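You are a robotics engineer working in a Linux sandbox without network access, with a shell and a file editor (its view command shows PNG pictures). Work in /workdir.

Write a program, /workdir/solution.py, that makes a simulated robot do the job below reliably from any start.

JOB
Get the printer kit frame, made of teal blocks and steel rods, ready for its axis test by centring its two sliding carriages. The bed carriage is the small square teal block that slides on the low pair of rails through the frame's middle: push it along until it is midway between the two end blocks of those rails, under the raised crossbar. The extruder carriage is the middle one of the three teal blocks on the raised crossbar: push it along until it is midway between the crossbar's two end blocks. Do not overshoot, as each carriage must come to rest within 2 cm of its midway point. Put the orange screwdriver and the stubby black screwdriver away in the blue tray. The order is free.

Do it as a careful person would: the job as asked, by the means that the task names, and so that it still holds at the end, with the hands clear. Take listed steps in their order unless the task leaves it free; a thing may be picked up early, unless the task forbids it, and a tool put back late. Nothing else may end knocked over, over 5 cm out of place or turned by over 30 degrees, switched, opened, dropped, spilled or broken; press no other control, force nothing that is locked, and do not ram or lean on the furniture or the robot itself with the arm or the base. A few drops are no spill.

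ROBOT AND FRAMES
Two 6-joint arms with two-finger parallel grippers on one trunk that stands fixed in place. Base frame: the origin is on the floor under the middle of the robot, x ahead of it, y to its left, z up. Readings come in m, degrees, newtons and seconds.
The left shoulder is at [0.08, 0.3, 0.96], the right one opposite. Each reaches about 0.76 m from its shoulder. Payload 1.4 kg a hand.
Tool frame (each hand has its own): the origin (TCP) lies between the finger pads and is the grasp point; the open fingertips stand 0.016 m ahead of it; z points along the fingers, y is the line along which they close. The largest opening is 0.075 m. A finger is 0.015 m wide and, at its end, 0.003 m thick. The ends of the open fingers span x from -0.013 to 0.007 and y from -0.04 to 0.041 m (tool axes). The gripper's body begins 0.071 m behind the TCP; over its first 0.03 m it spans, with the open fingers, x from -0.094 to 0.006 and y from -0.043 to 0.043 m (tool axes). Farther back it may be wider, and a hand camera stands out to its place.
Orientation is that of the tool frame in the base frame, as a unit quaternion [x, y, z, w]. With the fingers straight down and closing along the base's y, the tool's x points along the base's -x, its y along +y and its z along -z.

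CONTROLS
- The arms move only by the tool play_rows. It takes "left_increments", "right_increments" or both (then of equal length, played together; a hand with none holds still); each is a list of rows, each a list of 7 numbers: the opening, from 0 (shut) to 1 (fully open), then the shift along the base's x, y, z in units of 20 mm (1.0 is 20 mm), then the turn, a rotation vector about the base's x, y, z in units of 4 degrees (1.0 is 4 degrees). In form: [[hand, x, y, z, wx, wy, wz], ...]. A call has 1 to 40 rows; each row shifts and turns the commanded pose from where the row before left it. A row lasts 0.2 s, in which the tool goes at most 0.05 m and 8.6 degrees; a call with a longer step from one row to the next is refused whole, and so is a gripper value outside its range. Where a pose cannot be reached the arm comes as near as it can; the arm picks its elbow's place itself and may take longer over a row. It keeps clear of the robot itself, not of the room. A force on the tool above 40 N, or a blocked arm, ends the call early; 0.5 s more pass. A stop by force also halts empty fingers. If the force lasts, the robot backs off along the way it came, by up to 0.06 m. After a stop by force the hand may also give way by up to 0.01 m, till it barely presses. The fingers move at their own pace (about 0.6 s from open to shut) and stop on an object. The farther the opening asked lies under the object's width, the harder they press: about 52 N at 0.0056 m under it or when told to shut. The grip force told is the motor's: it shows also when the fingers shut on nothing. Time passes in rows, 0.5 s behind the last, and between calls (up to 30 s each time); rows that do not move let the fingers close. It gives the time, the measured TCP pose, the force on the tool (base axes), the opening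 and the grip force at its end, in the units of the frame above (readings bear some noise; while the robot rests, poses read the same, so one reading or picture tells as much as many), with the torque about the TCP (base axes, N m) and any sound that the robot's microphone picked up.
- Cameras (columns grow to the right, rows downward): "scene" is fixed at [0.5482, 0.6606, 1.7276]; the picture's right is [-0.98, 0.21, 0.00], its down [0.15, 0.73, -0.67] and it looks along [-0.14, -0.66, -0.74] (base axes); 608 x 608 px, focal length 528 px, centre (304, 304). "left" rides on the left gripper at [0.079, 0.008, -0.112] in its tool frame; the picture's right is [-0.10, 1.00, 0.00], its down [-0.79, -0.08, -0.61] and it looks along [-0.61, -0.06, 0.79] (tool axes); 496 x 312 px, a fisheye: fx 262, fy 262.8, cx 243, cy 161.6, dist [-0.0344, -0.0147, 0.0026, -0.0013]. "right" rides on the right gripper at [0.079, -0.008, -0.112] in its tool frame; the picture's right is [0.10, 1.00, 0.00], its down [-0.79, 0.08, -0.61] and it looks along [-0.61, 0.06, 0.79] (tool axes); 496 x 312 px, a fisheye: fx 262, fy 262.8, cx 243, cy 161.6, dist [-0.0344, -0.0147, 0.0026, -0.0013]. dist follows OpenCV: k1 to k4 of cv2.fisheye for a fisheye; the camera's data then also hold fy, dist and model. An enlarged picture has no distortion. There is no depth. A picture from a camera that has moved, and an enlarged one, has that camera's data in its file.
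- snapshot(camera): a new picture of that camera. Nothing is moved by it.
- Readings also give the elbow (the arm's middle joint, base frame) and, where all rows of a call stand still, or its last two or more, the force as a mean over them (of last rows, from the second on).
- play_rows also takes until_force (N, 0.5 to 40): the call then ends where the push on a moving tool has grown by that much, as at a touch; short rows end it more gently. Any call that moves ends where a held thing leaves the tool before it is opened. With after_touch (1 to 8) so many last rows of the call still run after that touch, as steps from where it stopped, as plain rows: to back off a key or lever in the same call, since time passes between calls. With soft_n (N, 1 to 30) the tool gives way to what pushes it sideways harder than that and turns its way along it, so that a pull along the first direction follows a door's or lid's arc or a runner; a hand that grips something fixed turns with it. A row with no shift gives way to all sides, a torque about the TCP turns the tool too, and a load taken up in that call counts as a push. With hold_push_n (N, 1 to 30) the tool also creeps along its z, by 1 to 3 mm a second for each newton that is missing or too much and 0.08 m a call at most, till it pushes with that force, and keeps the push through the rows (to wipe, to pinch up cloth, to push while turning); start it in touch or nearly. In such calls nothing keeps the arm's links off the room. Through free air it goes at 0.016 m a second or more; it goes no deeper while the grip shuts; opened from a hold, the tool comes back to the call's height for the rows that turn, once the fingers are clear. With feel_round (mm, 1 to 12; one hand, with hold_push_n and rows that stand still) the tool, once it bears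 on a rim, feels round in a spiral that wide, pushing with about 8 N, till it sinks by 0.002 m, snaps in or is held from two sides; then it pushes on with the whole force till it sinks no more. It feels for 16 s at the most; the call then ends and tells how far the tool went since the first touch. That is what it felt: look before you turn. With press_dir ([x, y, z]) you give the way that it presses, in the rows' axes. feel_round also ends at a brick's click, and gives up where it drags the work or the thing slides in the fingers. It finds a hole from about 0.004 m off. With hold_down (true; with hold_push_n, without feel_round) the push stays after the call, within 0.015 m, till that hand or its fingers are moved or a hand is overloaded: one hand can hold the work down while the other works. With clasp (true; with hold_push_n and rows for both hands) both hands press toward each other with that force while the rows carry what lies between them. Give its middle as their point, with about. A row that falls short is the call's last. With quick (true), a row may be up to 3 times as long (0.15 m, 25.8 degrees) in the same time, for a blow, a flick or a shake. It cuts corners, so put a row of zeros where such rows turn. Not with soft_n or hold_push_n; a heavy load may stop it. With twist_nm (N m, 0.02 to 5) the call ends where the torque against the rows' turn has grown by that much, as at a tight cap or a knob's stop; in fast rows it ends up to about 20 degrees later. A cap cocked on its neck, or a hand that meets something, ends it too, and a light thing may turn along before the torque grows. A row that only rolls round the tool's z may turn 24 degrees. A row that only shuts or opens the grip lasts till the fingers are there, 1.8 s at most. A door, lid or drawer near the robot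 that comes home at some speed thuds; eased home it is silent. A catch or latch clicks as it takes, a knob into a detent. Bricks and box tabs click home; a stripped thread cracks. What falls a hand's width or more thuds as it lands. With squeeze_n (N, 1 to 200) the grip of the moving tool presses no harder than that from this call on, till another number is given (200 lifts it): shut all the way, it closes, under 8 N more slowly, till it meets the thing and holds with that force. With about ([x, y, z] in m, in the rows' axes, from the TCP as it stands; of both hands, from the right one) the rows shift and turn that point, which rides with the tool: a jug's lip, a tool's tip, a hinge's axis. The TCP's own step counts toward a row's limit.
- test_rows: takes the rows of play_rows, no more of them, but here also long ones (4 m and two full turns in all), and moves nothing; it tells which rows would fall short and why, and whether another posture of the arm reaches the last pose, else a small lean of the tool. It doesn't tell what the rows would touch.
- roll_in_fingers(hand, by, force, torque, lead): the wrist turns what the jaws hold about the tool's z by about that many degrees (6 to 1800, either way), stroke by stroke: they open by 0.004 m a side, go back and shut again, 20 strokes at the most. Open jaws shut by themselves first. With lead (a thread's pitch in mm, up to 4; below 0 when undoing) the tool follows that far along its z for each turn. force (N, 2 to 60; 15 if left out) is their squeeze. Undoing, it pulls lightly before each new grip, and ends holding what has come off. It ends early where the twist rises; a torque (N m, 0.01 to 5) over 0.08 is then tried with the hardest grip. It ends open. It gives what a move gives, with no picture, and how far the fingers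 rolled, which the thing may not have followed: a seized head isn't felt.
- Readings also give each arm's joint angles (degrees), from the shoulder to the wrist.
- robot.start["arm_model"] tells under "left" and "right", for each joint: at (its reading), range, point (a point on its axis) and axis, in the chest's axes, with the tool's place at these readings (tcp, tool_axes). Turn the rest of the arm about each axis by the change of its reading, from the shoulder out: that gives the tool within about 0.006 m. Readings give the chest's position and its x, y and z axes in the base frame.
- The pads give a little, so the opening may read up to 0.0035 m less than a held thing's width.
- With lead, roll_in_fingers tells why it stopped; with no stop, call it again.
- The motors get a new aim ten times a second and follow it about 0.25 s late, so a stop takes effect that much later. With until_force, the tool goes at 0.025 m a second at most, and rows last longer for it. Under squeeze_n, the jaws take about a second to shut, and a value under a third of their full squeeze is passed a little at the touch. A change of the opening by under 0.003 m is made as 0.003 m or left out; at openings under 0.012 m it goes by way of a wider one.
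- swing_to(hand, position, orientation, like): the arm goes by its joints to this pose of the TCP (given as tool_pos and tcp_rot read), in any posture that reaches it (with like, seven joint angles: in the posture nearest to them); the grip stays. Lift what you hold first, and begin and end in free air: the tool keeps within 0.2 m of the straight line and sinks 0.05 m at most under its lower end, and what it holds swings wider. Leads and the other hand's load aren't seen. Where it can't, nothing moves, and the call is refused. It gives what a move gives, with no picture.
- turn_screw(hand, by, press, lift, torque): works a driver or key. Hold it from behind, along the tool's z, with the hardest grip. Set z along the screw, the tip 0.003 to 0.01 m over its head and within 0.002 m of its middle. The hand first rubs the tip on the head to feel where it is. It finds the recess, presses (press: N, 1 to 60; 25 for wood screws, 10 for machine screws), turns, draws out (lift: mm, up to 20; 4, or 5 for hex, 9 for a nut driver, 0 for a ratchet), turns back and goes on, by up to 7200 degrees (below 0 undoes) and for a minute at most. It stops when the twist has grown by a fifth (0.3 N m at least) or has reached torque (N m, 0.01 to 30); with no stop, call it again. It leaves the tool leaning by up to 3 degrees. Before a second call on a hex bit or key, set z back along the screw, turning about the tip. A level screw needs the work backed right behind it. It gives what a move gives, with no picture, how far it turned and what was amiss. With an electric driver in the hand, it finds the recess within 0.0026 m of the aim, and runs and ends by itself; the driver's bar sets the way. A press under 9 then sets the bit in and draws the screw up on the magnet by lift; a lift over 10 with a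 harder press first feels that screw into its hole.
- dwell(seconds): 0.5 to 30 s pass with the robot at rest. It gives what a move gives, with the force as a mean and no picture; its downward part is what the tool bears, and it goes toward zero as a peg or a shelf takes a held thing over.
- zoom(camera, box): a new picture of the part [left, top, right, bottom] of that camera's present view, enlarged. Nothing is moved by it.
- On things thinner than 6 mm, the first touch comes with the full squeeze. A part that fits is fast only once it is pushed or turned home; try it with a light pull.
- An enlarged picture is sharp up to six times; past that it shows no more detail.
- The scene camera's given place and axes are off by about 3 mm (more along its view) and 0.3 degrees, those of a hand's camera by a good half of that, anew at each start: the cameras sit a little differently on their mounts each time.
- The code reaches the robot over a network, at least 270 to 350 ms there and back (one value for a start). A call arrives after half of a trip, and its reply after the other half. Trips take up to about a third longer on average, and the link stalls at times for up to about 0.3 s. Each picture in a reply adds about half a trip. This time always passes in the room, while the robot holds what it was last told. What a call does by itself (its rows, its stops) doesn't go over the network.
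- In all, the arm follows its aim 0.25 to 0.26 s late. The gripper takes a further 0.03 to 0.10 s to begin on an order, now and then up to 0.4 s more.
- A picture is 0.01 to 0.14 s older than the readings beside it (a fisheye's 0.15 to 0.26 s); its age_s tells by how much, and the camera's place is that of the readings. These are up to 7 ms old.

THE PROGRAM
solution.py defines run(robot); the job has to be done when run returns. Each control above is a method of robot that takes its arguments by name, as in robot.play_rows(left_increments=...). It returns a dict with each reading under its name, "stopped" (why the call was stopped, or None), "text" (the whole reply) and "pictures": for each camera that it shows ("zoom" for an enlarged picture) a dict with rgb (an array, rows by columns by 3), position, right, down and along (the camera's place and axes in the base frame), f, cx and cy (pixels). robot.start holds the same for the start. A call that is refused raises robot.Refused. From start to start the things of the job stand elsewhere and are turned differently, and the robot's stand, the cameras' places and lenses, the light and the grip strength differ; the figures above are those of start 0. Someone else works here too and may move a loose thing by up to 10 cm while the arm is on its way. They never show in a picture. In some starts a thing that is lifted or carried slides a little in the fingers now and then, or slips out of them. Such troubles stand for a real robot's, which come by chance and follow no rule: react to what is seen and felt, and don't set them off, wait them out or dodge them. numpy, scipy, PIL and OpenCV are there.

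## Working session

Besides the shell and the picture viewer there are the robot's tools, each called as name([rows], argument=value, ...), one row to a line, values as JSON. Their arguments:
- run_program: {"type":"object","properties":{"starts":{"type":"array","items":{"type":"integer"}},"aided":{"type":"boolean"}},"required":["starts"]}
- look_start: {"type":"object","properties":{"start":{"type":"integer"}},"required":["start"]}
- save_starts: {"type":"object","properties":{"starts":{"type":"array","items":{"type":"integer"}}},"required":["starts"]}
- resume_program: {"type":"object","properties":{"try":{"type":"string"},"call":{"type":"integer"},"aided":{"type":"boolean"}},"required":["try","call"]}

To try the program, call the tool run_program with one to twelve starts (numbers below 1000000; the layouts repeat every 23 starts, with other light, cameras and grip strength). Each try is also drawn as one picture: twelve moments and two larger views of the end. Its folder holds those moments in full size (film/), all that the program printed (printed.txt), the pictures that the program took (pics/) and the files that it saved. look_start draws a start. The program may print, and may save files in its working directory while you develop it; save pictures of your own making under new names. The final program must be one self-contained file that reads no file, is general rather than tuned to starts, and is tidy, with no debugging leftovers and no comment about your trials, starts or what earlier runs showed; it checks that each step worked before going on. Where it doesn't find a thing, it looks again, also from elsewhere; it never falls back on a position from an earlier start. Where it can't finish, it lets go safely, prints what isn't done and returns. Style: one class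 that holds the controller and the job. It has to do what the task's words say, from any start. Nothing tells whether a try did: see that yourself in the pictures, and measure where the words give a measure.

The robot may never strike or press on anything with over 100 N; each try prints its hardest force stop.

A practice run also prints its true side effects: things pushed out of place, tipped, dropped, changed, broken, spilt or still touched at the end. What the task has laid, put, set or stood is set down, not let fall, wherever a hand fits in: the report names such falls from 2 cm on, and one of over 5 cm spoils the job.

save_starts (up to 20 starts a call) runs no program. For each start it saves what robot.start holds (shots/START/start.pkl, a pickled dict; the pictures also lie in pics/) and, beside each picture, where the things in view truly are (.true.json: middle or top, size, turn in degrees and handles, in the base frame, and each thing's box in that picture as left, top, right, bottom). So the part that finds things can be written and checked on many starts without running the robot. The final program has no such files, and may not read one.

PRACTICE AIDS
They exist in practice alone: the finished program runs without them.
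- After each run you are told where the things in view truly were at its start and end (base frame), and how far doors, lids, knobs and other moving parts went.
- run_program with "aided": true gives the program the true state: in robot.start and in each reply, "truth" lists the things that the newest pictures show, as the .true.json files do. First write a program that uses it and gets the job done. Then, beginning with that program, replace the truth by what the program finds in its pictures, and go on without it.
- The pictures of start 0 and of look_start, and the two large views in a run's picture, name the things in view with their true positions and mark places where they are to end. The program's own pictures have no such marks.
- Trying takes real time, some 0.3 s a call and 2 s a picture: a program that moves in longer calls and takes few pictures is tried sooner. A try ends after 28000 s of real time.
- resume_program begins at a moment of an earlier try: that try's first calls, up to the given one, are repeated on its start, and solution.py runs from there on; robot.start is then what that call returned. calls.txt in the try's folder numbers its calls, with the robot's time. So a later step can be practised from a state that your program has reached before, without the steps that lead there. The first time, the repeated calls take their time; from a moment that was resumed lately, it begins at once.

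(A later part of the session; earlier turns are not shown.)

```bash
cd /workdir && cat build.sh && wc -l src/*.py && cat src/00_head.py src/10_geometry.py
```

```text
#!/bin/bash
# core.py = all parts; solution.py = core + optional dev tail
cd /workdir; cat src/[0-8]*.py > core.py
if [ -n "$1" ]; then cat core.py "$@" > solution.py; else cat core.py src/99_tail.py > solution.py; fi
  129 src/00_head.py
   82 src/10_geometry.py
  102 src/20_arm.py
  205 src/30_motion.py
  319 src/40_vision.py
  141 src/50_things.py
  143 src/55_search.py
  127 src/60_push.py
  378 src/70_tools.py
   37 src/80_job.py
    4 src/99_tail.py
 1667 total
"""Centre the two carriages of the printer kit frame and put two screwdrivers in the blue tray.

The kit's parts are known by shape only; where they stand is fitted to the camera pictures.
Lengths are in metres and angles in radians unless a name says otherwise.
"""
import contextlib
import itertools

import cv2
import numpy as np
from scipy import linalg, ndimage
from scipy.spatial.transform import Rotation, Slerp

TABLE = 0.74
CLUTTER = TABLE + 0.04      # small things lie about up to this height
WORK, TALL = 0.38, TABLE + 0.25     # farther than this from the work, unknown things may stand up to that height
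UP = np.array([0.0, 0.0, 1.0])
SIDES = ("left", "right")
CORNERS = np.array(list(itertools.product((-1, 1), repeat=3)))

# A box is (middle x, y, z, half size x, y, z, turn about z).  The frame's own x runs along the
# crossbar and its y points to the side with the motors.  Carriages are listed at their midway points.
BLOCKS = np.array([
    [0.0066, -0.0188, 0.8238, 0.0375, 0.0367, 0.0192, 0.053],   # bed carriage
    [0.0103, -0.0119, 1.0313, 0.0376, 0.0230, 0.0369, 0.0],     # extruder carriage
    [-0.0040, 0.1873, 0.8222, 0.0386, 0.0399, 0.0204, 0.052],   # ends of the bed rails
    [0.0174, -0.2249, 0.8239, 0.0361, 0.0430, 0.0176, 0.051],
    [-0.1851, -0.0116, 1.0283, 0.0429, 0.0224, 0.0351, 0.0],    # ends of the crossbar
    [0.2063, -0.0122, 1.0282, 0.0435, 0.0218, 0.0357, 0.0],
    [-0.2026, -0.0349, 1.2133, 0.0187, 0.0382, 0.0390, -0.01],  # tops of the uprights
    [0.2364, -0.0342, 1.2106, 0.0181, 0.0375, 0.0380, 0.0],
    [-0.2013, -0.0323, 0.8165, 0.0182, 0.0381, 0.0398, 0.0],    # bottoms of the uprights
    [0.2380, -0.0356, 0.8186, 0.0183, 0.0380, 0.0390, 0.01],
    [-0.2073, 0.1659, 0.7806, 0.0192, 0.0385, 0.0422, 0.015],   # feet
    [0.2371, 0.1527, 0.7791, 0.0184, 0.0381, 0.0408, 0.037],
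    [-0.1784, -0.2510, 0.7784, 0.0187, 0.0381, 0.0400, 0.023],
    [0.2563, -0.2515, 0.7803, 0.0180, 0.0373, 0.0400, 0.035],
])
FITTINGS = np.array([
    [0.0135, 0.0355, 1.0244, 0.0285, 0.0275, 0.0290, 0.0],      # extruder motor
    [0.0103, -0.0120, 1.0764, 0.0050, 0.0050, 0.0100, 0.0],     # extruder screw
    [-0.1900, 0.0320, 1.0295, 0.0280, 0.0245, 0.0280, 0.0],     # crossbar motor
    [-0.0040, 0.1950, 0.7830, 0.0280, 0.0280, 0.0200, 0.052],   # bed motor
    [-0.1730, -0.0330, 0.8150, 0.0120, 0.0220, 0.0220, 0.0],    # motors of the uprights
    [0.1980, -0.0330, 0.8150, 0.0230, 0.0220, 0.0220, 0.0],
    [-0.2010, -0.0335, 1.0350, 0.0070, 0.0270, 0.2300, 0.0],    # uprights
    [0.2370, -0.0335, 1.0350, 0.0070, 0.0270, 0.2300, 0.0],
    [-0.2010, -0.0540, 1.0285, 0.0120, 0.0150, 0.0300, 0.0],    # their sleeves
    [0.2370, -0.0540, 1.0285, 0.0120, 0.0150, 0.0300, 0.0],
    [0.0170, -0.0110, 1.2430, 0.2200, 0.0060, 0.0060, 0.0],     # top rod
    [0.0110, -0.0135, 1.0285, 0.1600, 0.0060, 0.0260, 0.0],     # crossbar
    [0.0069, -0.0202, 0.8240, 0.0260, 0.1700, 0.0060, 0.052],   # bed rails
    [-0.0060, 0.2330, 0.8210, 0.0150, 0.0100, 0.0050, 0.052],   # belt screws
    [0.0100, 0.1725, 0.8110, 0.2860, 0.0045, 0.0045, -0.011],   # cross rods
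    [0.0380, -0.2400, 0.8110, 0.2400, 0.0060, 0.0045, 0.0],
    [-0.1950, -0.0450, 0.7970, 0.0060, 0.1800, 0.0060, 0.056],  # side rods
    [0.2460, -0.0450, 0.7970, 0.0060, 0.1800, 0.0060, 0.056],
    [-0.1900, 0.0350, 0.9150, 0.0100, 0.0150, 0.0900, 0.0],     # hanging motor lead
])
# rides: the boxes that slide with it.  part and size: the middle (from the block's) and half size of what is
# pushed.  touch: the point of the shut fingers that is aimed at the height and depth of aim on that part.
CARRIAGES = {
    "bed carriage": dict(
        index=0, ends=[2, 3], rides=[0], axis=np.array([-0.052, 0.9986, 0.0]), travel=0.125,
        part=np.zeros(3), size=BLOCKS[0, 3:6], aim=np.array([0.0, 0.0, 0.0085]),
        touch=np.array([-0.003, 0.0, 0.016]), dips=range(37, 66, 4), with_tips=True),
    "extruder carriage": dict(
        index=1, ends=[4, 5], rides=[len(BLOCKS), 1, len(BLOCKS) + 1], axis=np.array([1.0, 0.0, 0.0]), travel=0.11,
        part=np.array([0.003, 0.047, -0.006]), size=np.array([0.030, 0.0275, 0.008]), aim=np.array([0.0, 0.0275, 0.0]),
        touch=np.array([0.007, 0.0, -0.012]), dips=range(-8, 25, 8), with_tips=False),
}
ROUNDING = 0.004

# profile: (distance from the butt, radius).  hold: the best grip point, which a screwdriver's pose refers to.
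# grips: how far from there it may be gripped.  handle: the length that has the colour.  certain: how well it
# must have fitted some view before it is gripped, since other things have that colour too.
SCREWDRIVERS = {
    "orange screwdriver": dict(
        profile=np.array([(0.0, 0.0055), (0.0035, 0.0075), (0.018, 0.0082), (0.035, 0.0076), (0.050, 0.005),
                          (0.057, 0.0058), (0.065, 0.003), (0.066, 0.002), (0.112, 0.002)]),
        hold=0.028, grips=np.array([-0.01, 0.0, 0.01, 0.05, 0.07]), colour="orange", handle=0.0535, certain=0.6),
    "stubby black screwdriver": dict(
        profile=np.array([(0.0, 0.010), (0.003, 0.0118), (0.016, 0.0128), (0.028, 0.0114), (0.039, 0.009),
                          (0.046, 0.0095), (0.054, 0.0035), (0.056, 0.0022), (0.072, 0.0022)]),
        hold=0.019, grips=np.array([-0.008, 0.0, 0.008, 0.026, 0.046]), colour="dark", handle=0.054, certain=0.72),
}
CELL = 0.001                # of the maps in which screwdrivers are sought
FAINT = 32                  # a faint edge's change of log brightness for each metre
RIM_PROBES = 60
TRAY = np.array([0.065, 0.060, 0.014])    # half size
TRAY_WALL, TRAY_FLOOR = 0.003, 0.004
TRAY_NAME = "blue tray"

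# The robot's own stand: the plate that bears the arms, its column and the mast.
STAND = np.array([
    [0.04, 0.0, 0.82, 0.122, 0.433, 0.032, 0.0],
    [0.0, 0.0, 0.40, 0.08, 0.08, 0.41, 0.0],
    [0.0, 0.0, 1.25, 0.04, 0.04, 0.38, 0.0],
])
PEDESTAL = 0.073            # the radius of an arm's foot
# Balls round a hand, in the tool's axes, that the robot itself keeps off its stand and the arms' feet.
GUARDED = np.array([(0.0, -0.036, 0.009, 0.015), (0.0, 0.036, 0.009, 0.015), (-0.038, 0.0, -0.068, 0.066),
                    (0.083, 0.0, -0.12, 0.025), (-0.039, 0.0, -0.153, 0.042)])
LITTER = np.array([[0.0, 0.0, TABLE, 2.0, 2.0, 0.02, 0.0]])    # the flat things that may lie anywhere
FINGERTIP_BALLS = 12
FINGER_BALLS = 24
UPPER_ARM_BALLS = 7
JOINT_WEIGHTS = np.array([1.3, 1.3, 1.1, 0.7, 0.5, 0.35])    # roughly how far each joint sweeps the hand
# An arm's bias is what its six joints' readings and its base's place are off by: how much that may be at
# first, and how much it may change from one look or posture to the next.
BIAS_DOUBT = np.diag([0.008, 0.008, 0.010, 0.045, 0.020, 0.035, 0.008, 0.005, 0.005]) ** 2
BIAS_DRIFT = np.diag([0.002, 0.002, 0.002, 0.005, 0.005, 0.005, 0.0015, 0.0015, 0.0015]) ** 2
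SCENE_DOUBT = np.diag([0.004, 0.004, 0.004, 0.003, 0.003, 0.003]) ** 2    # of the scene camera's turn and place
CLOSE = 0.014               # nearer to the frame than this, a lagging arm might catch on it
HOVER = 0.06                # how far above a grasp the hand stops to look
CARRY = 0.042               # how high a screwdriver is carried where nothing is in the way
LANE = 0.012                # the spacing of the ways by which it may be carried
STROKE = 0.0375             # of each finger
SNUG, RELEASE = 0.002, 0.004    # how far each finger stands off a screwdriver just before gripping, and to let go
TOUCH = 3                   # newtons with which a hand feels for the table or the tray's floor
LEANS = np.radians(list(itertools.product((0, -20, 20), (0, -14, 14), [0])))    # of a hand that lays one down
PARKED = np.radians([90, 7, 104, 69, 0, 0])     # the left arm's joints, swung out of the way
HAND_EYE = np.array([0.079, 0.0, -0.112])       # a hand camera's place in the tool's axes
HAND_GAZE = np.array([-0.35, 0.0, 0.937])       # the middle of what it sees past the fingers
RUN_UP = 0.014              # the gap between fingers and carriage before a push
CENTRED = 0.008             # a carriage this near its midway point is left alone
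TOLERATED = 0.016           # and this near it is in place, even allowing for the cameras' error
SURE, LIKELY = 0.67, 0.47   # how well a shape must fit: to be believed anywhere, or where it is expected
LOOKS, ATTEMPTS = 22, 8     # at most, for one search and for one screwdriver


class Unfinished(Exception):
    """A step of the job could not be done."""


class PrinterKitJob:
    """The controller for both arms, the picture fitting and the job itself."""

    def __init__(self, robot):
        self.robot = robot
        self.state = dict(robot.start)
        self.random = np.random.default_rng(0)
        self.arms = {side: self.arm_geometry(side) for side in SIDES}
        self.grip = {side: 1.0 for side in SIDES}
        self.guard = 0.008                                    # the gap to leave between guarded balls and stand
        self.hold = None                                      # how a hand holds a screwdriver, while it does
        self.bias = {side: np.zeros(9) for side in SIDES}
        self.bias_doubt = {side: BIAS_DOUBT for side in SIDES}
        self.frame = None                                     # x, y and turn of the printer frame
        self.slid = np.zeros(2)                               # each carriage's way from its midway point
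        self.scene_error = np.zeros(6)                        # the scene camera's turn and shift
        self.poses = {}                                       # where the screwdrivers and the tray are known to be
        self.hints = {}                                       # roughly where a thing is to be sought
        self.certain = set()                                  # the screwdrivers that have been seen beyond doubt
        self.decoys = []                                      # where something else was taken for one
        self.tried = []                                       # the grasps that have been tried

    # ---------------------------------------------------------------- geometry

    @staticmethod
    def turn(axis, angle):
        """Rotation matrices about one axis, for one angle or many."""
        return Rotation.from_rotvec(np.multiply.outer(angle, axis)).as_matrix()

    @staticmethod
    def unit(vectors):
        return vectors / np.maximum(np.linalg.norm(vectors, axis=-1, keepdims=True), 1e-9)

    @staticmethod
    def spin(points, angle):
        """Points turned about the z axis."""
        x, y, z = np.moveaxis(np.asarray(points, float), -1, 0)
        c, s = np.cos(angle), np.sin(angle)
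        return np.stack(np.broadcast_arrays(c * x - s * y, s * x + c * y, z), -1)

    def placed(self, points, pose):
        """Points of a thing that stands at pose (x, y, turn)."""
        return self.spin(points, pose[2]) + [pose[0], pose[1], 0.0]

    def frame_boxes(self, frame=None, slid=None):
        """The frame's blocks, then its fittings, in the base's axes."""
        frame = self.frame if frame is None else frame
        slid = self.slid if slid is None else slid
        boxes = np.vstack([BLOCKS, FITTINGS])
        for carriage in CARRIAGES.values():
            boxes[carriage["rides"], :3] += slid[carriage["index"]] * carriage["axis"]
        boxes[:, :3] = self.placed(boxes[:, :3], frame)
        boxes[:, 6] += frame[2]
        return boxes

    @staticmethod
    def box_distance(points, boxes):
        """Signed distance from each point to the nearest box."""
        x, y, z = np.moveaxis(points, -1, 0)
        nearest = np.full(x.shape, np.inf)
        for cx, cy, cz, hx, hy, hz, angle in boxes:
            c, s = np.cos(angle), np.sin(angle)
            dx, dy = x - cx, y - cy
            a, b, h = np.abs(c * dx + s * dy) - hx, np.abs(c * dy - s * dx) - hy, np.abs(z - cz) - hz
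            outside = np.sqrt(np.maximum(a, 0) ** 2 + np.maximum(b, 0) ** 2 + np.maximum(h, 0) ** 2)
            nearest = np.minimum(nearest, outside + np.minimum(np.maximum(np.maximum(a, b), h), 0))
        return nearest

    def ray_entry(self, eye, points, boxes):
        """Where the ray to each point enters each box, as a part of its length (inf for a miss)."""
        start = self.spin(eye - boxes[:, :3], -boxes[:, 6])
        way = self.spin((points - eye)[:, None], -boxes[:, 6])
        way[np.abs(way) < 1e-9] = 1e-9
        low, high = (-boxes[:, 3:6] - start) / way, (boxes[:, 3:6] - start) / way
        enter, leave = np.minimum(low, high).max(-1), np.maximum(low, high).min(-1)
        return np.where((enter < leave) & (leave > 0), enter, np.inf)
```

```bash
cd /workdir && cat src/20_arm.py src/30_motion.py
```

```text
    # ---------------------------------------------------------------- the arms' shape and reach

    def arm_geometry(self, side):
        """Link lengths and joint limits of one arm, with both arms' angles counted the same way."""
        model = self.robot.start["arm_model"][side]
        base, shoulder, _, elbow, wrist, tilt, roll = np.array(model["point"])
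        axes = np.array(model["tool_axes"]).T
        centre = roll + axes[:, 2] * ((tilt - roll) @ axes[:, 2])
        sense = np.sign(model["axis"][0][2])
        signs, zero = np.array([sense, 1, 1, 1, sense, sense]), np.array([0, 0, 0, 0, 90.0, 0])
        limits = np.delete(model["range"], 2, axis=0) - zero[:, None]
        forearm = wrist - elbow
        return dict(
            base=np.array([base[0], base[1], shoulder[2]]) + self.robot.start["chest position"],
            lead=np.linalg.norm((shoulder - base)[:2]), upper=np.linalg.norm(elbow - shoulder),
            fore=np.linalg.norm(forearm), link=np.linalg.norm(centre - wrist),
            crank=np.radians(model["at"][1] + model["at"][3]) - np.arctan2(np.hypot(*forearm[:2]), forearm[2]),
            tcp=axes.T @ (model["tcp"] - centre), signs=signs, zero=zero,
            limits=np.sort(np.radians(limits * signs[:, None]), axis=1))

    def joints(self, side):
        arm = self.arms[side]
        return np.radians((np.delete(self.state[side + "_joint angles"], 2) - arm["zero"]) * arm["signs"])

    def skeleton(self, side, q, bias):
        """Shoulder, elbow, wrist and wrist centre, the wrist's axes and the tool's pose for rows of joints."""
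        arm, q = self.arms[side], q + bias[..., :6]
        x_axis, y_axis = np.eye(3)[:2]
        heading = self.turn(UP, q[:, 0])
        out = heading[:, :, 0]

        def link(length, pitch):
            return length * (np.sin(pitch)[:, None] * out + np.cos(pitch)[:, None] * UP)

        pitch = q[:, 1:4].sum(1)
        shoulder = arm["base"] + bias[..., 6:] + arm["lead"] * out
        elbow = shoulder + link(arm["upper"], q[:, 1])
        wrist = elbow + link(arm["fore"], q[:, 1] + q[:, 2] - arm["crank"])
        centre = wrist + link(arm["link"], pitch)
        wrist_axes = heading @ self.turn(y_axis, pitch)
        axes = wrist_axes @ self.turn(x_axis, q[:, 4]) @ self.turn(UP, q[:, 5])
        return dict(shoulder=shoulder, elbow=elbow, wrist=wrist, centre=centre, wrist_axes=wrist_axes,
                    fore_axes=heading @ self.turn(y_axis, q[:, 1] + q[:, 2]),
                    tcp=centre + axes @ arm["tcp"], axes=axes)

    def bias_effect(self, side):
        """How the tool's turn and place change with each part of an arm's bias."""
        part = self.skeleton(side, self.joints(side), self.bias[side] + 1e-4 * np.eye(10, 9, -1))
        turns = Rotation.from_matrix(part["axes"][1:] @ part["axes"][0].T).as_rotvec()
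        return np.c_[turns, part["tcp"][1:] - part["tcp"][0]].T / 1e-4

    def reach(self, side, tcp, axes):
        """Joints for true tool poses, and how far each set keeps from limits and full stretch (below 0: too far)."""
        arm, bias = self.arms[side], self.bias[side]
        tcp, axes = np.reshape(tcp, (-1, 3)), np.reshape(axes, (-1, 3, 3))
        centre = tcp - axes @ arm["tcp"] - arm["base"] - bias[6:]
        heading = np.arctan2(centre[:, 1], centre[:, 0])
        local = self.turn(UP, -heading) @ axes
        pitch = np.arctan2(local[:, 0, 2], local[:, 2, 2]) % (2 * np.pi)
        tilt = -np.arcsin(np.clip(local[:, 1, 2], -1, 1))
        roll = np.arctan2(local[:, 1, 0], local[:, 1, 1])
        radius = np.hypot(centre[:, 0], centre[:, 1])
        out = radius - arm["lead"] - arm["link"] * np.sin(pitch)
        up = centre[:, 2] - arm["link"] * np.cos(pitch)
        cosine = (out ** 2 + up ** 2 - arm["upper"] ** 2 - arm["fore"] ** 2) / (2 * arm["upper"] * arm["fore"])
        bend = np.arccos(np.clip(cosine, -1, 1))
        lift = np.arctan2(out, up) - np.arctan2(arm["fore"] * np.sin(bend), arm["upper"] + arm["fore"] * np.cos(bend))
        q = np.stack([heading, lift, bend + arm["crank"], pitch - lift - bend - arm["crank"], tilt, roll], 1) - bias[:6]
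        slack = np.minimum(q - arm["limits"][:, 0], arm["limits"][:, 1] - q).min(1)
        return q, np.minimum.reduce([slack, bend - 0.25, 4 * (radius - 0.08), 1.3 - np.abs(q[:, 4])])

    @staticmethod
    def hand_balls(grip):
        """Balls (x, y, z, radius) that cover the hand in the tool's axes, the fingers' lower halves first."""
        half = STROKE * grip
        low = [(-0.007, 0.0015, 0.011, 0.005), (0.002, 0.0015, 0.011, 0.005), (-0.013, 0.003, -0.002, 0.007),
               (0.0, 0.003, -0.002, 0.007), (-0.020, 0.005, -0.018, 0.009), (-0.002, 0.005, -0.018, 0.009)]
        high = [(-0.030, 0.007, -0.036, 0.011), (-0.004, 0.008, -0.036, 0.011), (-0.055, 0.009, -0.055, 0.013),
                (-0.030, 0.011, -0.058, 0.014), (-0.006, 0.011, -0.058, 0.014), (-0.084, 0.008, -0.068, 0.012)]
        balls = [(x, sign * (half + y), z, r) for x, y, z, r in low + high for sign in (-1, 1)]
        balls += [(x, y, -0.086, 0.018) for x in (-0.078, -0.055, -0.032, -0.010) for y in (-0.028, 0.0, 0.028)]
        balls += [(-0.044, 0.0, z, 0.031) for z in (-0.115, -0.14, -0.165, -0.19)]
        balls += [(x, 0.0, -0.135 + 0.1 * x, 0.012) for x in (0.0, 0.02, 0.04, 0.06)]
        return np.array(balls + [(-0.085, 0.0, -0.108, 0.016), (0.089, 0.0, -0.123, 0.022)])

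    def arm_balls(self, side, q, grip):
        """Middles and radii of balls that cover what a hand holds, the hand and the arm, and where the arm's begin."""
        part = self.skeleton(side, q, self.bias[side])
        hand = self.hand_balls(grip)
        if self.hold and self.hold["side"] == side:
            hand = np.vstack([self.hold["balls"], hand])
        middles = [part["tcp"][:, None] + hand[:, :3] @ part["axes"].transpose(0, 2, 1)]
        back = part["fore_axes"][:, :, 0]
        links = [(part["centre"] - 0.072 * part["wrist_axes"][:, :, 0], 0.038),
                 ((part["centre"] + part["wrist"]) / 2 - 0.04 * part["wrist_axes"][:, :, 0], 0.03),
                 (part["wrist"], 0.042)]
        knee = part["elbow"] - 0.06 * back + 0.04 * part["fore_axes"][:, :, 2]
        links += [(part["wrist"] + t * (knee - part["wrist"]), 0.036) for t in np.linspace(0.17, 1, 6)]
        links += [(part["elbow"] + t * (part["shoulder"] - part["elbow"]), 0.042) for t in np.linspace(0, 1.2, 7)]
        middles.append(np.stack([middle for middle, _ in links], 1))
        return np.concatenate(middles, 1), np.r_[hand[:, 3], [radius for _, radius in links]], len(hand)

    # ---------------------------------------------------------------- keeping clear

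    def beyond_work(self, points):
        """How far points lie outside the stretch of table between the arms' bases and the frame."""
        gaps = []
        for arm in self.arms.values():
            way, offsets = self.frame[:2] - arm["base"][:2], points[..., :2] - arm["base"][:2]
            gaps.append(np.linalg.norm(offsets - np.clip(offsets @ way / (way @ way), 0, 1)[..., None] * way, axis=-1))
        return np.minimum(*gaps) - WORK

    def guarded_gap(self, side, q):
        """How far a hand is from where the robot, going by its readings, would halt it near its own body."""
        part = self.skeleton(side, q, np.zeros(9))
        balls = part["tcp"][:, None] + GUARDED[:, :3] @ part["axes"].transpose(0, 2, 1)
        feet = [np.linalg.norm((balls - arm["base"])[..., :2], axis=2) - PEDESTAL for arm in self.arms.values()]
        return (np.minimum.reduce([self.box_distance(balls, STAND), *feet]) - GUARDED[:, 3]).min(1) - self.guard

    def gaps(self, side, q, grip=None, boxes=None, skip=0, down=False):
        """For each row of joints, the least gap of each kind between the arm and what is known.

        The first skip balls of the hand may touch the work.  With down, the fingers may reach the table.
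        """
        grip = self.grip[side] if grip is None else grip
        boxes = self.frame_boxes() if boxes is None else boxes
        q = np.reshape(q, (-1, 6))
        balls, radii, hand = self.arm_balls(side, q, grip)
        floors = np.full(len(radii), CLUTTER)
        if down:
            floors[:hand] = TABLE + 0.015
            floors[:hand - len(self.hand_balls(grip)) + FINGER_BALLS] = 0.0
        work = self.box_distance(balls, boxes) - radii
        clutter = np.minimum(balls[..., 2] - floors, np.maximum(balls[..., 2] - TALL, -self.beyond_work(balls))) - radii
        stand = self.box_distance(balls[:, :-UPPER_ARM_BALLS], STAND) - radii[:-UPPER_ARM_BALLS]
        other = self.other(side)
        others, other_radii, _ = self.arm_balls(other, self.joints(other)[None], self.grip[other])
        across = [np.linalg.norm(balls - middle, axis=2) - radii - radius - 0.02
                  for middle, radius in zip(others[0], other_radii) if radius > 0.015]
        own = [np.linalg.norm(balls[:, :hand] - balls[:, index, None], axis=2) - radii[:hand] - radii[index] + 0.01
               for index in range(-UPPER_ARM_BALLS + 1, 0)]
        kinds = [work[:, skip:hand], work[:, hand:], clutter[:, skip:], stand, np.hstack(across), np.hstack(own)]
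        return np.stack([kind.min(1) for kind in kinds] + [self.guarded_gap(side, q)], 1)

    def clearance(self, side, q, grip=None, **options):
        """For each row of joints, the least gap of all."""
        return self.gaps(side, q, grip, **options).min(1)

    @staticmethod
    def other(side):
        return SIDES[1 - SIDES.index(side)]

    @staticmethod
    def between(start, end, step=0.035):
        """Rows of joints from just after start to end."""
        count = int(np.linalg.norm((end - start) * JOINT_WEIGHTS) / step) + 1
        return start + np.linspace(0, 1, count + 1)[1:, None] * (end - start)

    def route(self, side, goal, margin, give):
        """Joint waypoints to goal that keep a margin; None if there are none.

        Near its two ends, each kind of gap need only be as wide as it is there, less give.
        """
        ends = np.array([self.joints(side), goal])
        room = self.gaps(side, ends) - give

        def roomy(rows):
            away = np.linalg.norm((rows[:, None] - ends) * JOINT_WEIGHTS, axis=2)
            need = np.minimum((room + 0.04 * np.maximum(away[..., None] - 0.05, 0)).min(1), margin)
            return (self.gaps(side, rows) >= need).all(1)

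        path = list(ends) if roomy(self.between(*ends)).all() else self.search_route(side, ends, roomy)
        if path is None:
            return None
        for _ in range(60 * (len(path) > 2)):
            first, last = np.sort(self.random.choice(len(path) - 1, 2, replace=False))
            cut = [path[i] + self.random.random() * (path[i + 1] - path[i]) for i in (first, last)]
            if roomy(self.between(*cut)).all():
                path = path[:first + 1] + cut + path[last + 1:]
        return path

    def search_route(self, side, ends, roomy):
        """Grow a tree of roomy moves from each end until they meet, the hand staying near and above both ends."""
        tcps = self.skeleton(side, ends, self.bias[side])["tcp"]
        limits = self.arms[side]["limits"]
        low, high = limits[:, 0] + 0.1, limits[:, 1] - 0.1
        low[[0, 1]], high[0] = (ends[:, 0].min() - 0.3, -1.0), ends[:, 0].max() + 0.3
        samples = self.random.uniform(low, high, (20000, 6))
        part = self.skeleton(side, samples, self.bias[side])
        near = ((part["tcp"] > tcps.min(0) - [0.2, 0.15, 0.0]) & (part["tcp"] < tcps.max(0) + [0.1, 0.15, 0.3])).all(1)
        near &= self.reach(side, part["tcp"], part["axes"])[1] > 0.05
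        trees = [[[ends[0]]], [[ends[1]]]]

        def grow(tree, target, steps):
            """Lengthen the tree's nearest branch toward target; that branch, and whether it has got there."""
            gaps = np.linalg.norm((np.array([branch[-1] for branch in tree]) - target) * JOINT_WEIGHTS, axis=1)
            branch = tree[gaps.argmin()]
            rows = self.between(branch[-1], target)
            free = np.logical_and.accumulate(roomy(rows[:steps])).sum()
            if free < min(3, len(rows)):
                return None, False
            tree.append(branch + [rows[free - 1 if free == len(rows) else free - 2]])
            return tree[-1], free == len(rows)

        for count, sample in enumerate(samples[near][:1500]):
            branch, _ = grow(trees[count % 2], sample, 12)
            if branch:
                across, met = grow(trees[1 - count % 2], branch[-1], None)
                if met:
                    path = branch + across[-2::-1]
                    return path[::-1] if count % 2 else path
        return None

    # ---------------------------------------------------------------- moving

    def read_pose(self, side):
        return (np.array(self.state[side + "_tool_pos"]),
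                Rotation.from_quat(self.state[side + "_tcp_rot"]).as_matrix())

    def pose(self, side):
        """Where the tool truly is, as far as the looks so far tell."""
        tcp, axes = self.read_pose(side)
        part = self.skeleton(side, self.joints(side), np.outer([0, 1], self.bias[side]))
        return tcp + part["tcp"][1] - part["tcp"][0], axes @ part["axes"][0].T @ part["axes"][1]

    def play(self, side, rows, **options):
        """Play rows on one arm; returns why they ended early, or None."""
        for first in range(0, len(rows), 40):
            chunk = np.asarray(rows[first:first + 40], float).tolist()
            try:
                self.state.update(self.robot.play_rows(**{side + "_increments": chunk}, **options))
            except self.robot.Refused as refusal:
                return f"refused: {refusal}"
            if self.state["stopped"]:
                return self.state["stopped"]
        return None

    def follow(self, side, tcps, axes, speed, **options):
        """Take the tool through poses as they are read, gathering and losing speed gently."""
        tcp, now = self.read_pose(side)
        tcps, turns = np.vstack([tcp, tcps]), Rotation.from_matrix(np.concatenate([[now], axes]))
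        angles = (turns[1:] * turns[:-1].inv()).magnitude()
        lengths = np.maximum(np.linalg.norm(np.diff(tcps, axis=0), axis=1), 0.25 * angles) + 1e-9
        marks = np.r_[0, np.cumsum(lengths)]
        count = int(marks[-1] / (0.2 * speed)) + 2
        pace = np.minimum(np.minimum(np.arange(count), np.arange(count)[::-1]) + 1, 2)
        stops = np.minimum(np.r_[0, np.cumsum(pace)] / pace.sum(), 1) * marks[-1]
        points = np.stack([np.interp(stops, marks, tcps[:, i]) for i in range(3)], 1)
        turned = Slerp(marks, turns)(stops)
        rows = np.c_[np.full(count, self.grip[side]), np.diff(points, axis=0) / 0.02,
                     (turned[1:] * turned[:-1].inv()).as_rotvec(degrees=True) / 4]
        return self.play(side, rows, **options)

    def glide(self, side, tcp, axes=None, speed=0.08, **options):
        """A straight move to a true pose; without axes the tool keeps its turn."""
        (read_tcp, read_axes), (true_tcp, true_axes) = self.read_pose(side), self.pose(side)
        axes = read_axes if axes is None else axes @ true_axes.T @ read_axes
        return self.follow(side, [tcp - true_tcp + read_tcp], [axes], speed, **options)

    def heed(self, side, stopped):
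        """Give up on a move that was stopped, after a look whether it has shifted the frame."""
        if stopped:
            self.check_frame(self.snapshot("scene"))
            raise Unfinished(f"the {side} arm was stopped ({stopped})")

    def settle(self, side, tcp, axes, rounds=3, speed=0.08):
        """Glide to a true pose and take up what the soft joints leave over."""
        for _ in range(rounds):
            self.heed(side, self.glide(side, tcp, axes, speed))
            if np.linalg.norm(self.pose(side)[0] - tcp) < 0.002:
                return

    def sweep(self, side, path):
        """Take an arm through rows of joints.  Close to the frame, it catches up with each row before going on."""
        part = self.skeleton(side, path, np.zeros(9))
        halts = ndimage.binary_dilation(self.gaps(side, path)[:, :2].min(1) < CLOSE)
        self.bias_doubt[side] = self.bias_doubt[side] + BIAS_DRIFT
        for leg in np.split(np.arange(len(path)), np.flatnonzero(halts[:-1]) + 1):
            for rows in [leg] + [leg[-1:]] * 2 * int(halts[leg[-1]]):
                if len(rows) > 1 or np.abs(self.joints(side) - path[rows]).max() > 0.015:
                    self.heed(side, self.follow(side, part["tcp"][rows], part["axes"][rows], 0.14))

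    def travel(self, side, goal):
        """Go to a set of joints by a way that keeps clear of everything known."""
        for margin, give in ((0.035, 0.002), (0.022, 0.002), (0.015, 0.003), (0.011, 0.006)):
            path = self.route(side, goal, margin, give)
            if path is not None:
                self.sweep(side, np.vstack([self.between(*leg) for leg in zip(path, path[1:])]))
                return
        raise Unfinished(f"the {side} arm has no clear way")

    def park(self, *sides):
        """Swing arms out beside the stand, clear of the work and the scene camera's view; whether all got there."""
        parked = True
        for side in sides:
            goal = PARKED * [np.sign(self.arms[side]["base"][1]), 1, 1, 1, 1, 1]
            try:
                if np.abs(self.joints(side) - goal).max() > 0.2:
                    self.travel(side, goal)
            except Unfinished:
                parked = False
        return parked

    def set_grip(self, side, grip):
        self.grip[side] = grip
        self.play(side, [[grip, 0, 0, 0, 0, 0, 0]] * 2)
```

```bash
cd /workdir && cat src/70_tools.py src/80_job.py src/99_tail.py
```

```text
    # ---------------------------------------------------------------- planning grasps and berths

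    @staticmethod
    def radius(tool):
        return tool["profile"][:, 1].max()

    @staticmethod
    def tool_balls(tool):
        """Balls that cover a screwdriver, along its own x from its grip point."""
        along = np.linspace(0.006, tool["profile"][-1, 0] - 0.002, 9)
        return np.c_[along - tool["hold"], np.zeros((9, 2)), np.interp(along, *tool["profile"].T) + 0.001]

    def tray_walls(self):
        walls = [(sign * (TRAY[0] - TRAY_WALL / 2), 0, TRAY[2], TRAY_WALL / 2, *TRAY[1:]) for sign in (-1, 1)]
        walls += [(0, sign * (TRAY[1] - TRAY_WALL / 2), TRAY[2], TRAY[0], TRAY_WALL / 2, TRAY[2]) for sign in (-1, 1)]
        return self.standing(walls, self.hints[TRAY_NAME])

    def standing(self, parts, pose):
        """Boxes for the parts (middle and half size) of a thing that stands on the table."""
        parts = np.array(parts)
        return np.c_[self.placed(parts[:, :3], pose) + TABLE * UP, parts[:, 3:], np.full(len(parts), pose[2])]

    def other_tools(self, name):
        """Boxes for the known screwdrivers but the named one; they are slim, since a light brush does no harm."""
        boxes = [np.zeros((0, 7))]
        for other in SCREWDRIVERS.keys() & self.poses.keys() - {name}:
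            tool, radius = SCREWDRIVERS[other], self.radius(SCREWDRIVERS[other])
            parts = [(half - tool["hold"], 0, radius, half - 0.003, width, width)
                     for half, width in ((tool["handle"] / 2, radius - 0.003), (tool["profile"][-1, 0] / 2, 0.0))]
            boxes.append(self.standing(parts, self.poses[other]))
        return np.vstack(boxes)

    def grasps(self, tool, along, girth):
        """Ways to grip a screwdriver that far along, where it has that radius, with the fingertips on the table.

        They are the TCPs, the tool axes and the ways by which the hand comes and goes, all in the screwdriver's
        own axes, and each one's worth: deep and upright grips, from which the camera sees the handle well, are best.
        """
        rows = np.array(list(itertools.product(range(-48, 49, 6), range(-54, 55, 9), (0, 180), (0, 1))))
        axes = Rotation.from_euler("XYZ", rows[:, :3] + [0, 180, 0], degrees=True).as_matrix()
        pitch, roll, upright = np.abs(axes[:, 2].T)
        depth = (self.radius(tool) - 0.008 * pitch - (girth + SNUG + 0.003) * roll) / upright
        tcps = [along, 0, 0] + 0.003 * axes[:, :, 0] - (0.016 - depth)[:, None] * axes[:, :, 2]
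        aways = np.where(rows[:, 3:] > 0, UP, -axes[:, :, 2])
        bite = depth + 0.006 * pitch
        eyes = tcps + HOVER / 2 * aways + axes @ HAND_EYE
        slant = np.linalg.norm(eyes[:, :2], axis=1) / np.maximum(eyes[:, 2], 0.01)
        unseen = (([-tool["hold"], 0, 0] - eyes) * axes[:, :, 0]).sum(1) + 0.015
        worth = (4 * np.minimum(bite, 0.008) + 0.03 * upright - 0.3 * abs(along)
                 - 0.012 * np.maximum(slant - 0.8, 0) - 0.4 * np.maximum(unseen, 0))
        fingers, balls = self.hand_balls(girth / STROKE)[:FINGER_BALLS], self.tool_balls(tool)
        plane = ((balls[:, :3] - tcps[:, None]) @ axes)[:, :, None, ::2] - fingers[:, :3:2]
        between = (np.linalg.norm(plane, axis=3) < 0.7 * fingers[:, 3] + balls[:, None, 3] - 0.003).any(2)
        keep = (bite > 0.002) & (slant < 2.2) & ~(between & (balls[:, 3] > girth + 0.004)).any(1)
        return tcps[keep], axes[keep], aways[keep], worth[keep]

    def hand_pose(self, tool, own_tcp, own_axes, pose, floor=TABLE):
        """The TCP and tool axes for holds on a screwdriver that lies at pose (either may be many)."""
        pose = np.transpose(pose)
        middle = np.stack(np.broadcast_arrays(pose[0], pose[1], floor + self.radius(tool)), -1)
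        return middle + self.spin(own_tcp, pose[2]), self.turn(UP, pose[2]) @ own_axes

    def obstacles(self, name):
        """All known boxes that the named screwdriver and a hand at it have to keep clear of."""
        return np.vstack([self.frame_boxes(), self.tray_walls(), self.other_tools(name)])

    def rate_descents(self, name, side, tcps, axes, aways, grip):
        """For tool poses reached along given ways: the joints at the top, the room on the way and the arm's ease."""
        boxes = self.obstacles(name)
        joints, slack = zip(*[self.reach(side, tcps + lift * aways, axes) for lift in (0.0, HOVER / 2, HOVER)])
        slack = np.min(slack, axis=0)
        room = np.where(slack > 0.05, np.inf, -np.inf)
        for q in joints:
            able = room > -0.003
            if able.any():
                room[able] = np.minimum(room[able], self.clearance(side, q[able], grip, boxes=boxes, down=True))
        return joints[-1], room, 0.03 * np.minimum(slack, 0.4) - 0.002 * np.abs(joints[0][:, 4:]).sum(1)

    def rate_grasps(self, name, side, own_tcps, own_axes, own_aways, grip):
        """As rate_descents, for grasps of a screwdriver where it lies, with the room that it has when lifted."""
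        tool, pose = SCREWDRIVERS[name], self.poses[name]
        aways, balls = self.spin(own_aways, pose[2]), self.tool_balls(tool)
        tcps, axes = self.hand_pose(tool, own_tcps, own_axes, pose)
        joints, room, ease = self.rate_descents(name, side, tcps, axes, aways, grip)
        lying = self.placed(balls[:, :3], pose) + (TABLE + self.radius(tool)) * UP
        for lift in (0.02, 0.04, HOVER):
            gaps = self.box_distance(lying + lift * aways[:, None], self.frame_boxes()) - balls[:, 3]
            room = np.minimum(room, gaps.min(1) + 0.004)
        return joints, room, ease

    def best_grasps(self, name, side):
        """A hand's best grasps of a screwdriver, no two with the same tool axes; those like a failed one count less."""
        tool, pose, plans = SCREWDRIVERS[name], self.poses[name], []
        for along, play in itertools.product(tool["grips"], (0.006, 0.01)):
            girth = np.interp(tool["hold"] + along + [-0.006, 0, 0.006], *tool["profile"].T).max()
            grip = (girth + play) / STROKE
            tcps, axes, aways, worth = self.grasps(tool, along, girth)
            joints, room, ease = self.rate_grasps(name, side, tcps, axes, aways, grip)
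            merit = worth + ease + 1.5 * play + 2 * np.minimum(room, 0.01) + 0.5 * np.minimum(room, 0.03)
            for tried in self.tried:
                alike = (tried["side"] == side) * np.exp(((axes * tried["own_axes"]).sum((1, 2)) - 3) / 0.12)
                merit -= 0.015 * alike * self.bump(pose, tried["place"], 0.02)
            plans += [dict(name=name, side=side, place=pose, own_tcp=tcps[i], own_axes=axes[i], own_away=aways[i],
                           girth=girth, grip=grip, joints=joints[i], merit=merit[i])
                      for i in np.flatnonzero(room > 0.001)]
        plans.sort(key=lambda plan: plan["merit"])
        distinct = {plan["own_axes"].tobytes(): plan for plan in plans}
        return sorted(distinct.values(), key=lambda plan: -plan["merit"])[:30]

    def plan_grasp(self, name):
        """The best grasp of a screwdriver that leads to the tray, or else to a stopover on the way there."""
        plans = [plan for side in SIDES for plan in self.best_grasps(name, side)]
        plans.sort(key=lambda plan: -plan["merit"])
        berths, direct = self.tray_berths(name), []
        for plan in plans:
            if direct and plan["merit"] < direct[0][1]["merit"] - 0.012:
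                break
            berth = self.plan_berth(plan, berths, 0.004, LEANS[:1])
            if berth:
                direct.append((plan["merit"] + berth["merit"], plan))
        best = max(direct, key=lambda option: option[0])[1] if direct else None
        better = [plan for plan in plans if not best or plan["merit"] > best["merit"] + 0.035]
        berths = better and self.stopovers(name)
        for plan in better:
            berth = self.plan_berth(plan, berths, 0.004, LEANS[:1])
            if berth:
                return dict(plan, stopover=berth)
        if not best:
            raise Unfinished("neither hand can take it from where it lies")
        return dict(best, stopover=None)

    def tray_berths(self, name):
        """Poses in the tray where a screwdriver keeps clear of the walls and the other one, their worth and floor."""
        balls, tray = self.tool_balls(SCREWDRIVERS[name]), self.poses[TRAY_NAME]
        steps = np.arange(-0.04, 0.041, 0.005)
        poses = np.array(list(itertools.product(steps, steps, np.radians(np.arange(0, 360, 6)))))
        poses = np.c_[self.placed(poses, tray)[:, :2], poses[:, 2] + tray[2]]
        points = self.spin(balls[:, :3], poses[:, 2:]) + poses[:, None] * [1, 1, 0] + (TABLE + TRAY[2]) * UP
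        inside = (self.box_distance(points, self.tray_box(tray)) < 0).all(1)
        boxes = np.vstack([self.tray_walls(), self.other_tools(name)])
        room = (self.box_distance(points[inside], boxes) - balls[:, 3]).min(1)
        best = np.argsort(-room)[:min(600, (room > 0.002).sum())]
        return poses[inside][best], 2 * np.minimum(room[best], 0.014), TABLE + TRAY_FLOOR

    def stopovers(self, name):
        """Poses on bare table between a screwdriver and the tray, their worth and floor."""
        balls, cell = self.tool_balls(SCREWDRIVERS[name]), 0.003
        start, tray = (np.r_[self.poses[thing][:2], TABLE] for thing in (name, TRAY_NAME))
        self.park(*SIDES)
        view, length = self.zoom([start, tray], 0.1), np.linalg.norm(tray - start)
        shade = cv2.GaussianBlur(view["dark"], (0, 0), 1.5)
        (shade,), corner = self.plan_view(view, [shade], TABLE, (start + tray) / 2, length / 2 + 0.16, cell)
        bare = cell * ndimage.distance_transform_edt(np.hypot(*np.gradient(shade, cell)) < FAINT)
        poses = np.array(list(itertools.product(np.arange(0.04, max(length, 0.05), 0.02), (-0.03, 0.0, 0.03),
                                                np.radians(np.arange(0, 360, 20)))))
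        heading = np.arctan2(*(tray - start)[1::-1])
        worth = 0.05 * poses[:, 0]
        poses[:, :2] = self.placed(poses, [*start[:2], heading])[:, :2]
        cells = ((self.spin(balls[:, :3], poses[:, 2:]) + poses[:, None])[..., :2] - corner) / cell
        room = (bare[tuple(np.moveaxis(cells.round().astype(int), -1, 0))] - balls[:, 3]).min(1)
        return poses[room > 0.012], (worth + 2 * np.minimum(room, 0.03))[room > 0.012], TABLE

    def plan_berth(self, grasp, berths, margin, leans):
        """The best berth at which a hand with that grasp keeps the margin; None if there is none.

        The hand may take any of the leans, with what it holds; the lowest part of the two then meets the floor.
        """
        tool, (poses, worth, floor), plans = SCREWDRIVERS[grasp["name"]], berths, []
        grip = (grasp["girth"] + RELEASE) / STROKE
        tips = self.hand_balls(grasp["girth"] / STROKE)[:FINGERTIP_BALLS]
        tips[:, :3] = grasp["own_tcp"] + tips[:, :3] @ grasp["own_axes"].T
        balls = np.vstack([self.tool_balls(tool), tips])
        for lean in leans[:len(poses)]:
            rotation = Rotation.from_rotvec(lean).as_matrix()
            rise = (balls[:, 2] - balls[:, 3]).min() - (balls[:, :3] @ rotation[2] - balls[:, 3]).min()
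            own_tcp, own_axes = rotation @ grasp["own_tcp"], rotation @ grasp["own_axes"]
            tcps, axes = self.hand_pose(tool, own_tcp, own_axes, poses, floor + rise)
            joints, room, ease = self.rate_descents(grasp["name"], grasp["side"], tcps, axes, UP, grip)
            ease = ease - 0.02 * np.abs(lean).sum() - 0.003 * np.abs(joints - grasp["joints"])[:, 3:].sum(1)
            merit = np.where(room > margin, worth + np.minimum(room, 0.016) + ease, -np.inf)
            best = merit.argmax()
            if room[best] > margin:
                plans.append(dict(pose=poses[best], tcp=tcps[best], axes=axes[best], away=UP, joints=joints[best],
                                  merit=merit[best]))
        return max(plans, key=lambda plan: plan["merit"], default=None)

    # ---------------------------------------------------------------- picking and placing

    def holds(self):
        """Whether the shut fingers stand as far apart as what they were to grip keeps them."""
        opening = self.state[self.hold["side"] + "_opening"]
        return 0.7 * self.hold["girth"] < opening < 2 * self.radius(SCREWDRIVERS[self.hold["name"]]) + 0.005

    def gripped_girth(self, grasp):
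        """The radius of what is between the fingers, which may have met a thicker part than they aimed at."""
        return max(grasp["girth"], self.state[grasp["side"] + "_opening"] / 2 + 0.001)

    def touch_down(self, side, rows):
        """Let a hand sink for so many rows, until it bears lightly on what is below."""
        self.play(side, [[self.grip[side], 0, 0, 0, 0, 0, 0]] * rows, hold_push_n=TOUCH, press_dir=[0, 0, -1])

    def close_on(self, grasp, tcp, axes):
        """Feel for the table and shut the fingers on it, or just above it where one sinks past its edge."""
        side = grasp["side"]
        self.touch_down(side, 10)
        if self.pose(side)[0][2] < tcp[2] - 0.0075:
            self.settle(side, tcp + 0.003 * UP, axes, rounds=8, speed=0.03)
        else:
            self.set_grip(side, (grasp["girth"] + SNUG) / STROKE)
            self.touch_down(side, 5)
        self.set_grip(side, 0.0)

    def pick(self, grasp):
        """Grip a screwdriver and lift it, with a look before each step down."""
        name, side = grasp["name"], grasp["side"]
        tool, own = SCREWDRIVERS[name], [grasp[key][None] for key in ("own_tcp", "own_axes", "own_away")]
        self.tried.append(grasp)
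        self.park(self.other(side))
        self.set_grip(side, grasp["grip"])
        self.travel(side, grasp["joints"])
        for lift in (HOVER, 0.028, 0.005):
            before = self.poses[name]
            if not self.sight(side, name) or np.cos(self.poses[name][2] - before[2]) < 0.93:
                raise Unfinished("it kept being found elsewhere")
            joints, room, _ = self.rate_grasps(name, side, *own, grasp["grip"])
            if room[0] < -0.002:
                raise Unfinished("it lies too near other things")
            tcp, axes = self.hand_pose(tool, grasp["own_tcp"], grasp["own_axes"], self.poses[name])
            away = self.spin(grasp["own_away"], self.poses[name][2])
            if lift < 0.01 and name not in self.certain:
                raise Unfinished("what was found may be something else")
            self.settle(side, tcp + lift * (away if lift > 0.01 else UP), axes, 2)
        self.close_on(grasp, tcp, axes)
        balls = self.tool_balls(tool)
        balls[:, :3] = (balls[:, :3] - grasp["own_tcp"]) @ grasp["own_axes"]
        origin = dict(pose=self.poses.pop(name), tcp=tcp, axes=axes, away=away, joints=joints[0])
        self.hold = dict(grasp, balls=balls, origin=origin, girth=self.gripped_girth(grasp))
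        self.check_hold()
        self.settle(side, tcp + CARRY * away, axes, 2)
        self.check_hold()

    def check_hold(self):
        if not self.holds():
            raise Unfinished("it would not stay in the fingers")

    @staticmethod
    def cheapest_chain(costs, end):
        """Indices of the cheapest chain of neighbouring cells, one in each layer, that begins and ends in cell end."""
        cells = np.moveaxis(np.indices(costs.shape[1:]), 0, -1)
        totals, chain = [np.where((cells == end).all(-1), 0.0, np.inf)], [end]
        for layer in costs[1:]:
            totals.append(layer + ndimage.minimum_filter(totals[-1], 3))
        for total in totals[-2::-1]:
            near = (np.abs(cells - chain[-1]) <= 1).all(-1)
            chain.append(cells[near][total[near].argmin()])
        return np.ravel_multi_index((np.arange(len(costs)), *np.transpose(chain[::-1])), costs.shape)

    def carry(self, berth):
        """Bring what is held over a berth, keeping it low and on the frame's side of the straight way.

        So it lands on the table if it slips.  To pass the frame, the hand may rise and lean away from it.
        Where no such way is free, the arm takes any clear one.
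        """
        side, boxes = self.hold["side"], np.vstack([self.obstacles(self.hold["name"]), LITTER])
        start, tcp, goal = self.joints(side), self.pose(side)[0], berth["tcp"] + CARRY * berth["away"]
        inward = self.unit(np.cross(UP, goal - tcp))
        inward *= np.sign(inward[:2] @ (self.frame - tcp)[:2])
        count = int(max(np.linalg.norm(goal - tcp) / LANE, np.abs(berth["joints"] - start).max() / 0.08)) + 2
        progress = np.pad(np.linspace(0, 1, count), 4, mode="edge")
        aside, lift, lean = np.mgrid[-3:4, 0:8, 0:5].reshape(3, -1) * [[LANE], [LANE], [0.11]]
        tcps = tcp + progress[:, None, None] * (goal - tcp) + np.outer(aside, inward) + np.outer(lift, UP)
        risk = (CARRY + np.abs(tcps[..., 2] - goal[2])) * (np.exp(-aside / 0.025) + aside / 0.06) + 0.02 * lean
        ways = []
        for turned in (progress, progress ** 3):
            axes = self.skeleton(side, start + np.outer(turned, berth["joints"] - start), self.bias[side])["axes"]
            joints, slack = self.reach(side, tcps, self.turn(np.cross(inward, UP), lean) @ axes[:, None])
            room = np.where(slack > 0, self.clearance(side, joints, boxes=boxes, down=True), -0.05)
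            costs = risk.ravel() + np.exp(-room / 0.005)
            chain = self.cheapest_chain(costs.reshape(-1, 7, 8, 5), (3, 0, 0))
            own_room = self.clearance(side, joints[chain], boxes=boxes, skip=len(self.hold["balls"]), down=True)
            if room[chain].min() > -0.003 and own_room.min() > min(own_room[[0, -1]].min() - 0.005, 0.008):
                ways.append((costs[chain].sum(), joints[chain]))
        if ways:
            self.sweep(side, min(ways, key=lambda way: way[0])[1])
        else:
            self.travel(side, berth["joints"])

    def lay_in_tray(self):
        """Bring what is held over a berth in the tray and lay it there, with a look at the tray before each step."""
        side, name, steps = self.hold["side"], self.hold["name"], 0
        for _ in range(ATTEMPTS):
            berth = self.plan_berth(dict(self.hold, joints=self.joints(side)), self.tray_berths(name), -0.002, LEANS)
            if berth is None:
                raise Unfinished("the hand that holds it finds no room in the tray")
            tcp, axes = self.pose(side)
            above = berth["tcp"] + CARRY * UP
            if np.linalg.norm(above - tcp) > 0.04 or np.trace(berth["axes"].T @ axes) < 2.9:
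                self.carry(berth)
            else:
                self.settle(side, above, berth["axes"], 2)
            tray = self.poses[TRAY_NAME]
            steps = steps + 1 if self.sight(side, TRAY_NAME) else 0
            if steps > 1:
                moved = (self.poses[TRAY_NAME] - tray) * [1, 1, 0]
                if self.lay(dict(berth, pose=berth["pose"] + moved, tcp=berth["tcp"] + moved)):
                    return
                steps, self.guard = 0, self.guard + 0.008
        raise Unfinished("it could not be brought down into the tray")

    def lay(self, berth):
        """Lower what is held on to a berth below it and let go, or lift it again if it does not get down there."""
        side, name = self.hold["side"], self.hold["name"]
        for lift in (0.032, 0.005):
            self.check_hold()
            self.settle(side, berth["tcp"] + lift * berth["away"], berth["axes"], 2)
        self.touch_down(side, 8)
        if self.pose(side)[0][2] > berth["tcp"][2] + 0.014:
            self.settle(side, berth["tcp"] + CARRY * berth["away"], berth["axes"], 2)
            return False
        self.release(berth["away"])
        self.poses[name] = self.hints[name] = berth["pose"]
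        return True

    def release(self, away):
        """Open the fingers a little and, if they are low, lift them off."""
        side, name = self.hold["side"], self.hold["name"]
        tcp, axes = self.pose(side)
        self.set_grip(side, min((self.gripped_girth(self.hold) + RELEASE) / STROKE, 1.0))
        self.hold, self.hints[name] = None, tcp
        self.settle(side, tcp + np.clip(TABLE + 0.085 - tcp[2], 0, HOVER) * away, axes, 2)

    def let_go(self):
        """Put back what is held, or failing that set it down where it is."""
        if not self.hold:
            return
        side, origin = self.hold["side"], self.hold["origin"]
        with contextlib.suppress(Unfinished):
            self.check_hold()
            self.carry(origin)
            self.lay(origin)
        if self.hold:
            if self.holds():
                self.glide(side, np.r_[self.pose(side)[0][:2], origin["tcp"][2]], until_force=15)
            self.release(origin["away"])

    def move(self, name):
        """Take a screwdriver to the tray or to a stopover, and look at it there."""
        self.pick(self.plan_grasp(name))
        side, stopover = self.hold["side"], self.hold["stopover"]
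        if stopover:
            self.carry(stopover)
            self.sight_frame(side)
            if not self.lay(stopover):
                raise Unfinished("it could not be set down on the way")
        else:
            self.lay_in_tray()
        self.sight(side, *([name] if stopover else [TRAY_NAME, name]))

    def put_away(self, name):
        """Move a screwdriver until a look shows it lying in the tray."""
        trouble, self.decoys = "it does not lie in the tray", []
        for attempt in range(ATTEMPTS + 1):
            for thing in (TRAY_NAME, name):
                if thing not in self.poses or not attempt:
                    self.search(thing)
            if self.in_tray(name):
                return
            if attempt == ATTEMPTS:
                raise Unfinished(trouble)
            try:
                self.move(name)
            except Unfinished as reason:
                trouble = str(reason)
                self.let_go()
                if name not in self.certain:
                    self.poses.pop(name, None)
                    self.decoys.append(self.hints.pop(name))

    # ---------------------------------------------------------------- the job

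    def find_frame(self):
        """Find the printer frame and its carriages: with the scene camera, or else with a hand's."""
        for name in ("scene", "scene", *SIDES):
            found = self.locate_frame(self.snapshot(name))
            if found and found["met"] > max(40, 0.4 * found["due"]):
                self.frame, self.slid = found["frame"], found["slid"]
                if name == "scene":
                    self.scene_error = self.scene_error + found["error"]
                return
        raise Unfinished("the printer frame was not found")

    def run(self):
        """Do each step, then go over them all again until a round finds every one in order."""
        try:
            self.find_frame()
        except Unfinished as reason:
            print(f"Nothing is done: {reason}.")
            return
        steps = [(name, self.centre) for name in CARRIAGES] + [(name, self.put_away) for name in SCREWDRIVERS]
        for rounds in range(3):
            undone = {}
            for name, step in steps:
                try:
                    step(name)
                except Unfinished as reason:
                    undone[name] = reason
            if rounds and not undone:
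                break
        if not self.park(*SIDES):
            undone["clearing the hands"] = "an arm could not be swung aside"
        for name, reason in undone.items():
            print(f"Not done: {name}: {reason}.")
        if not undone:
            print("Both carriages are centred and both screwdrivers lie in the blue tray.")


def run(robot):
    PrinterKitJob(robot).run()
```

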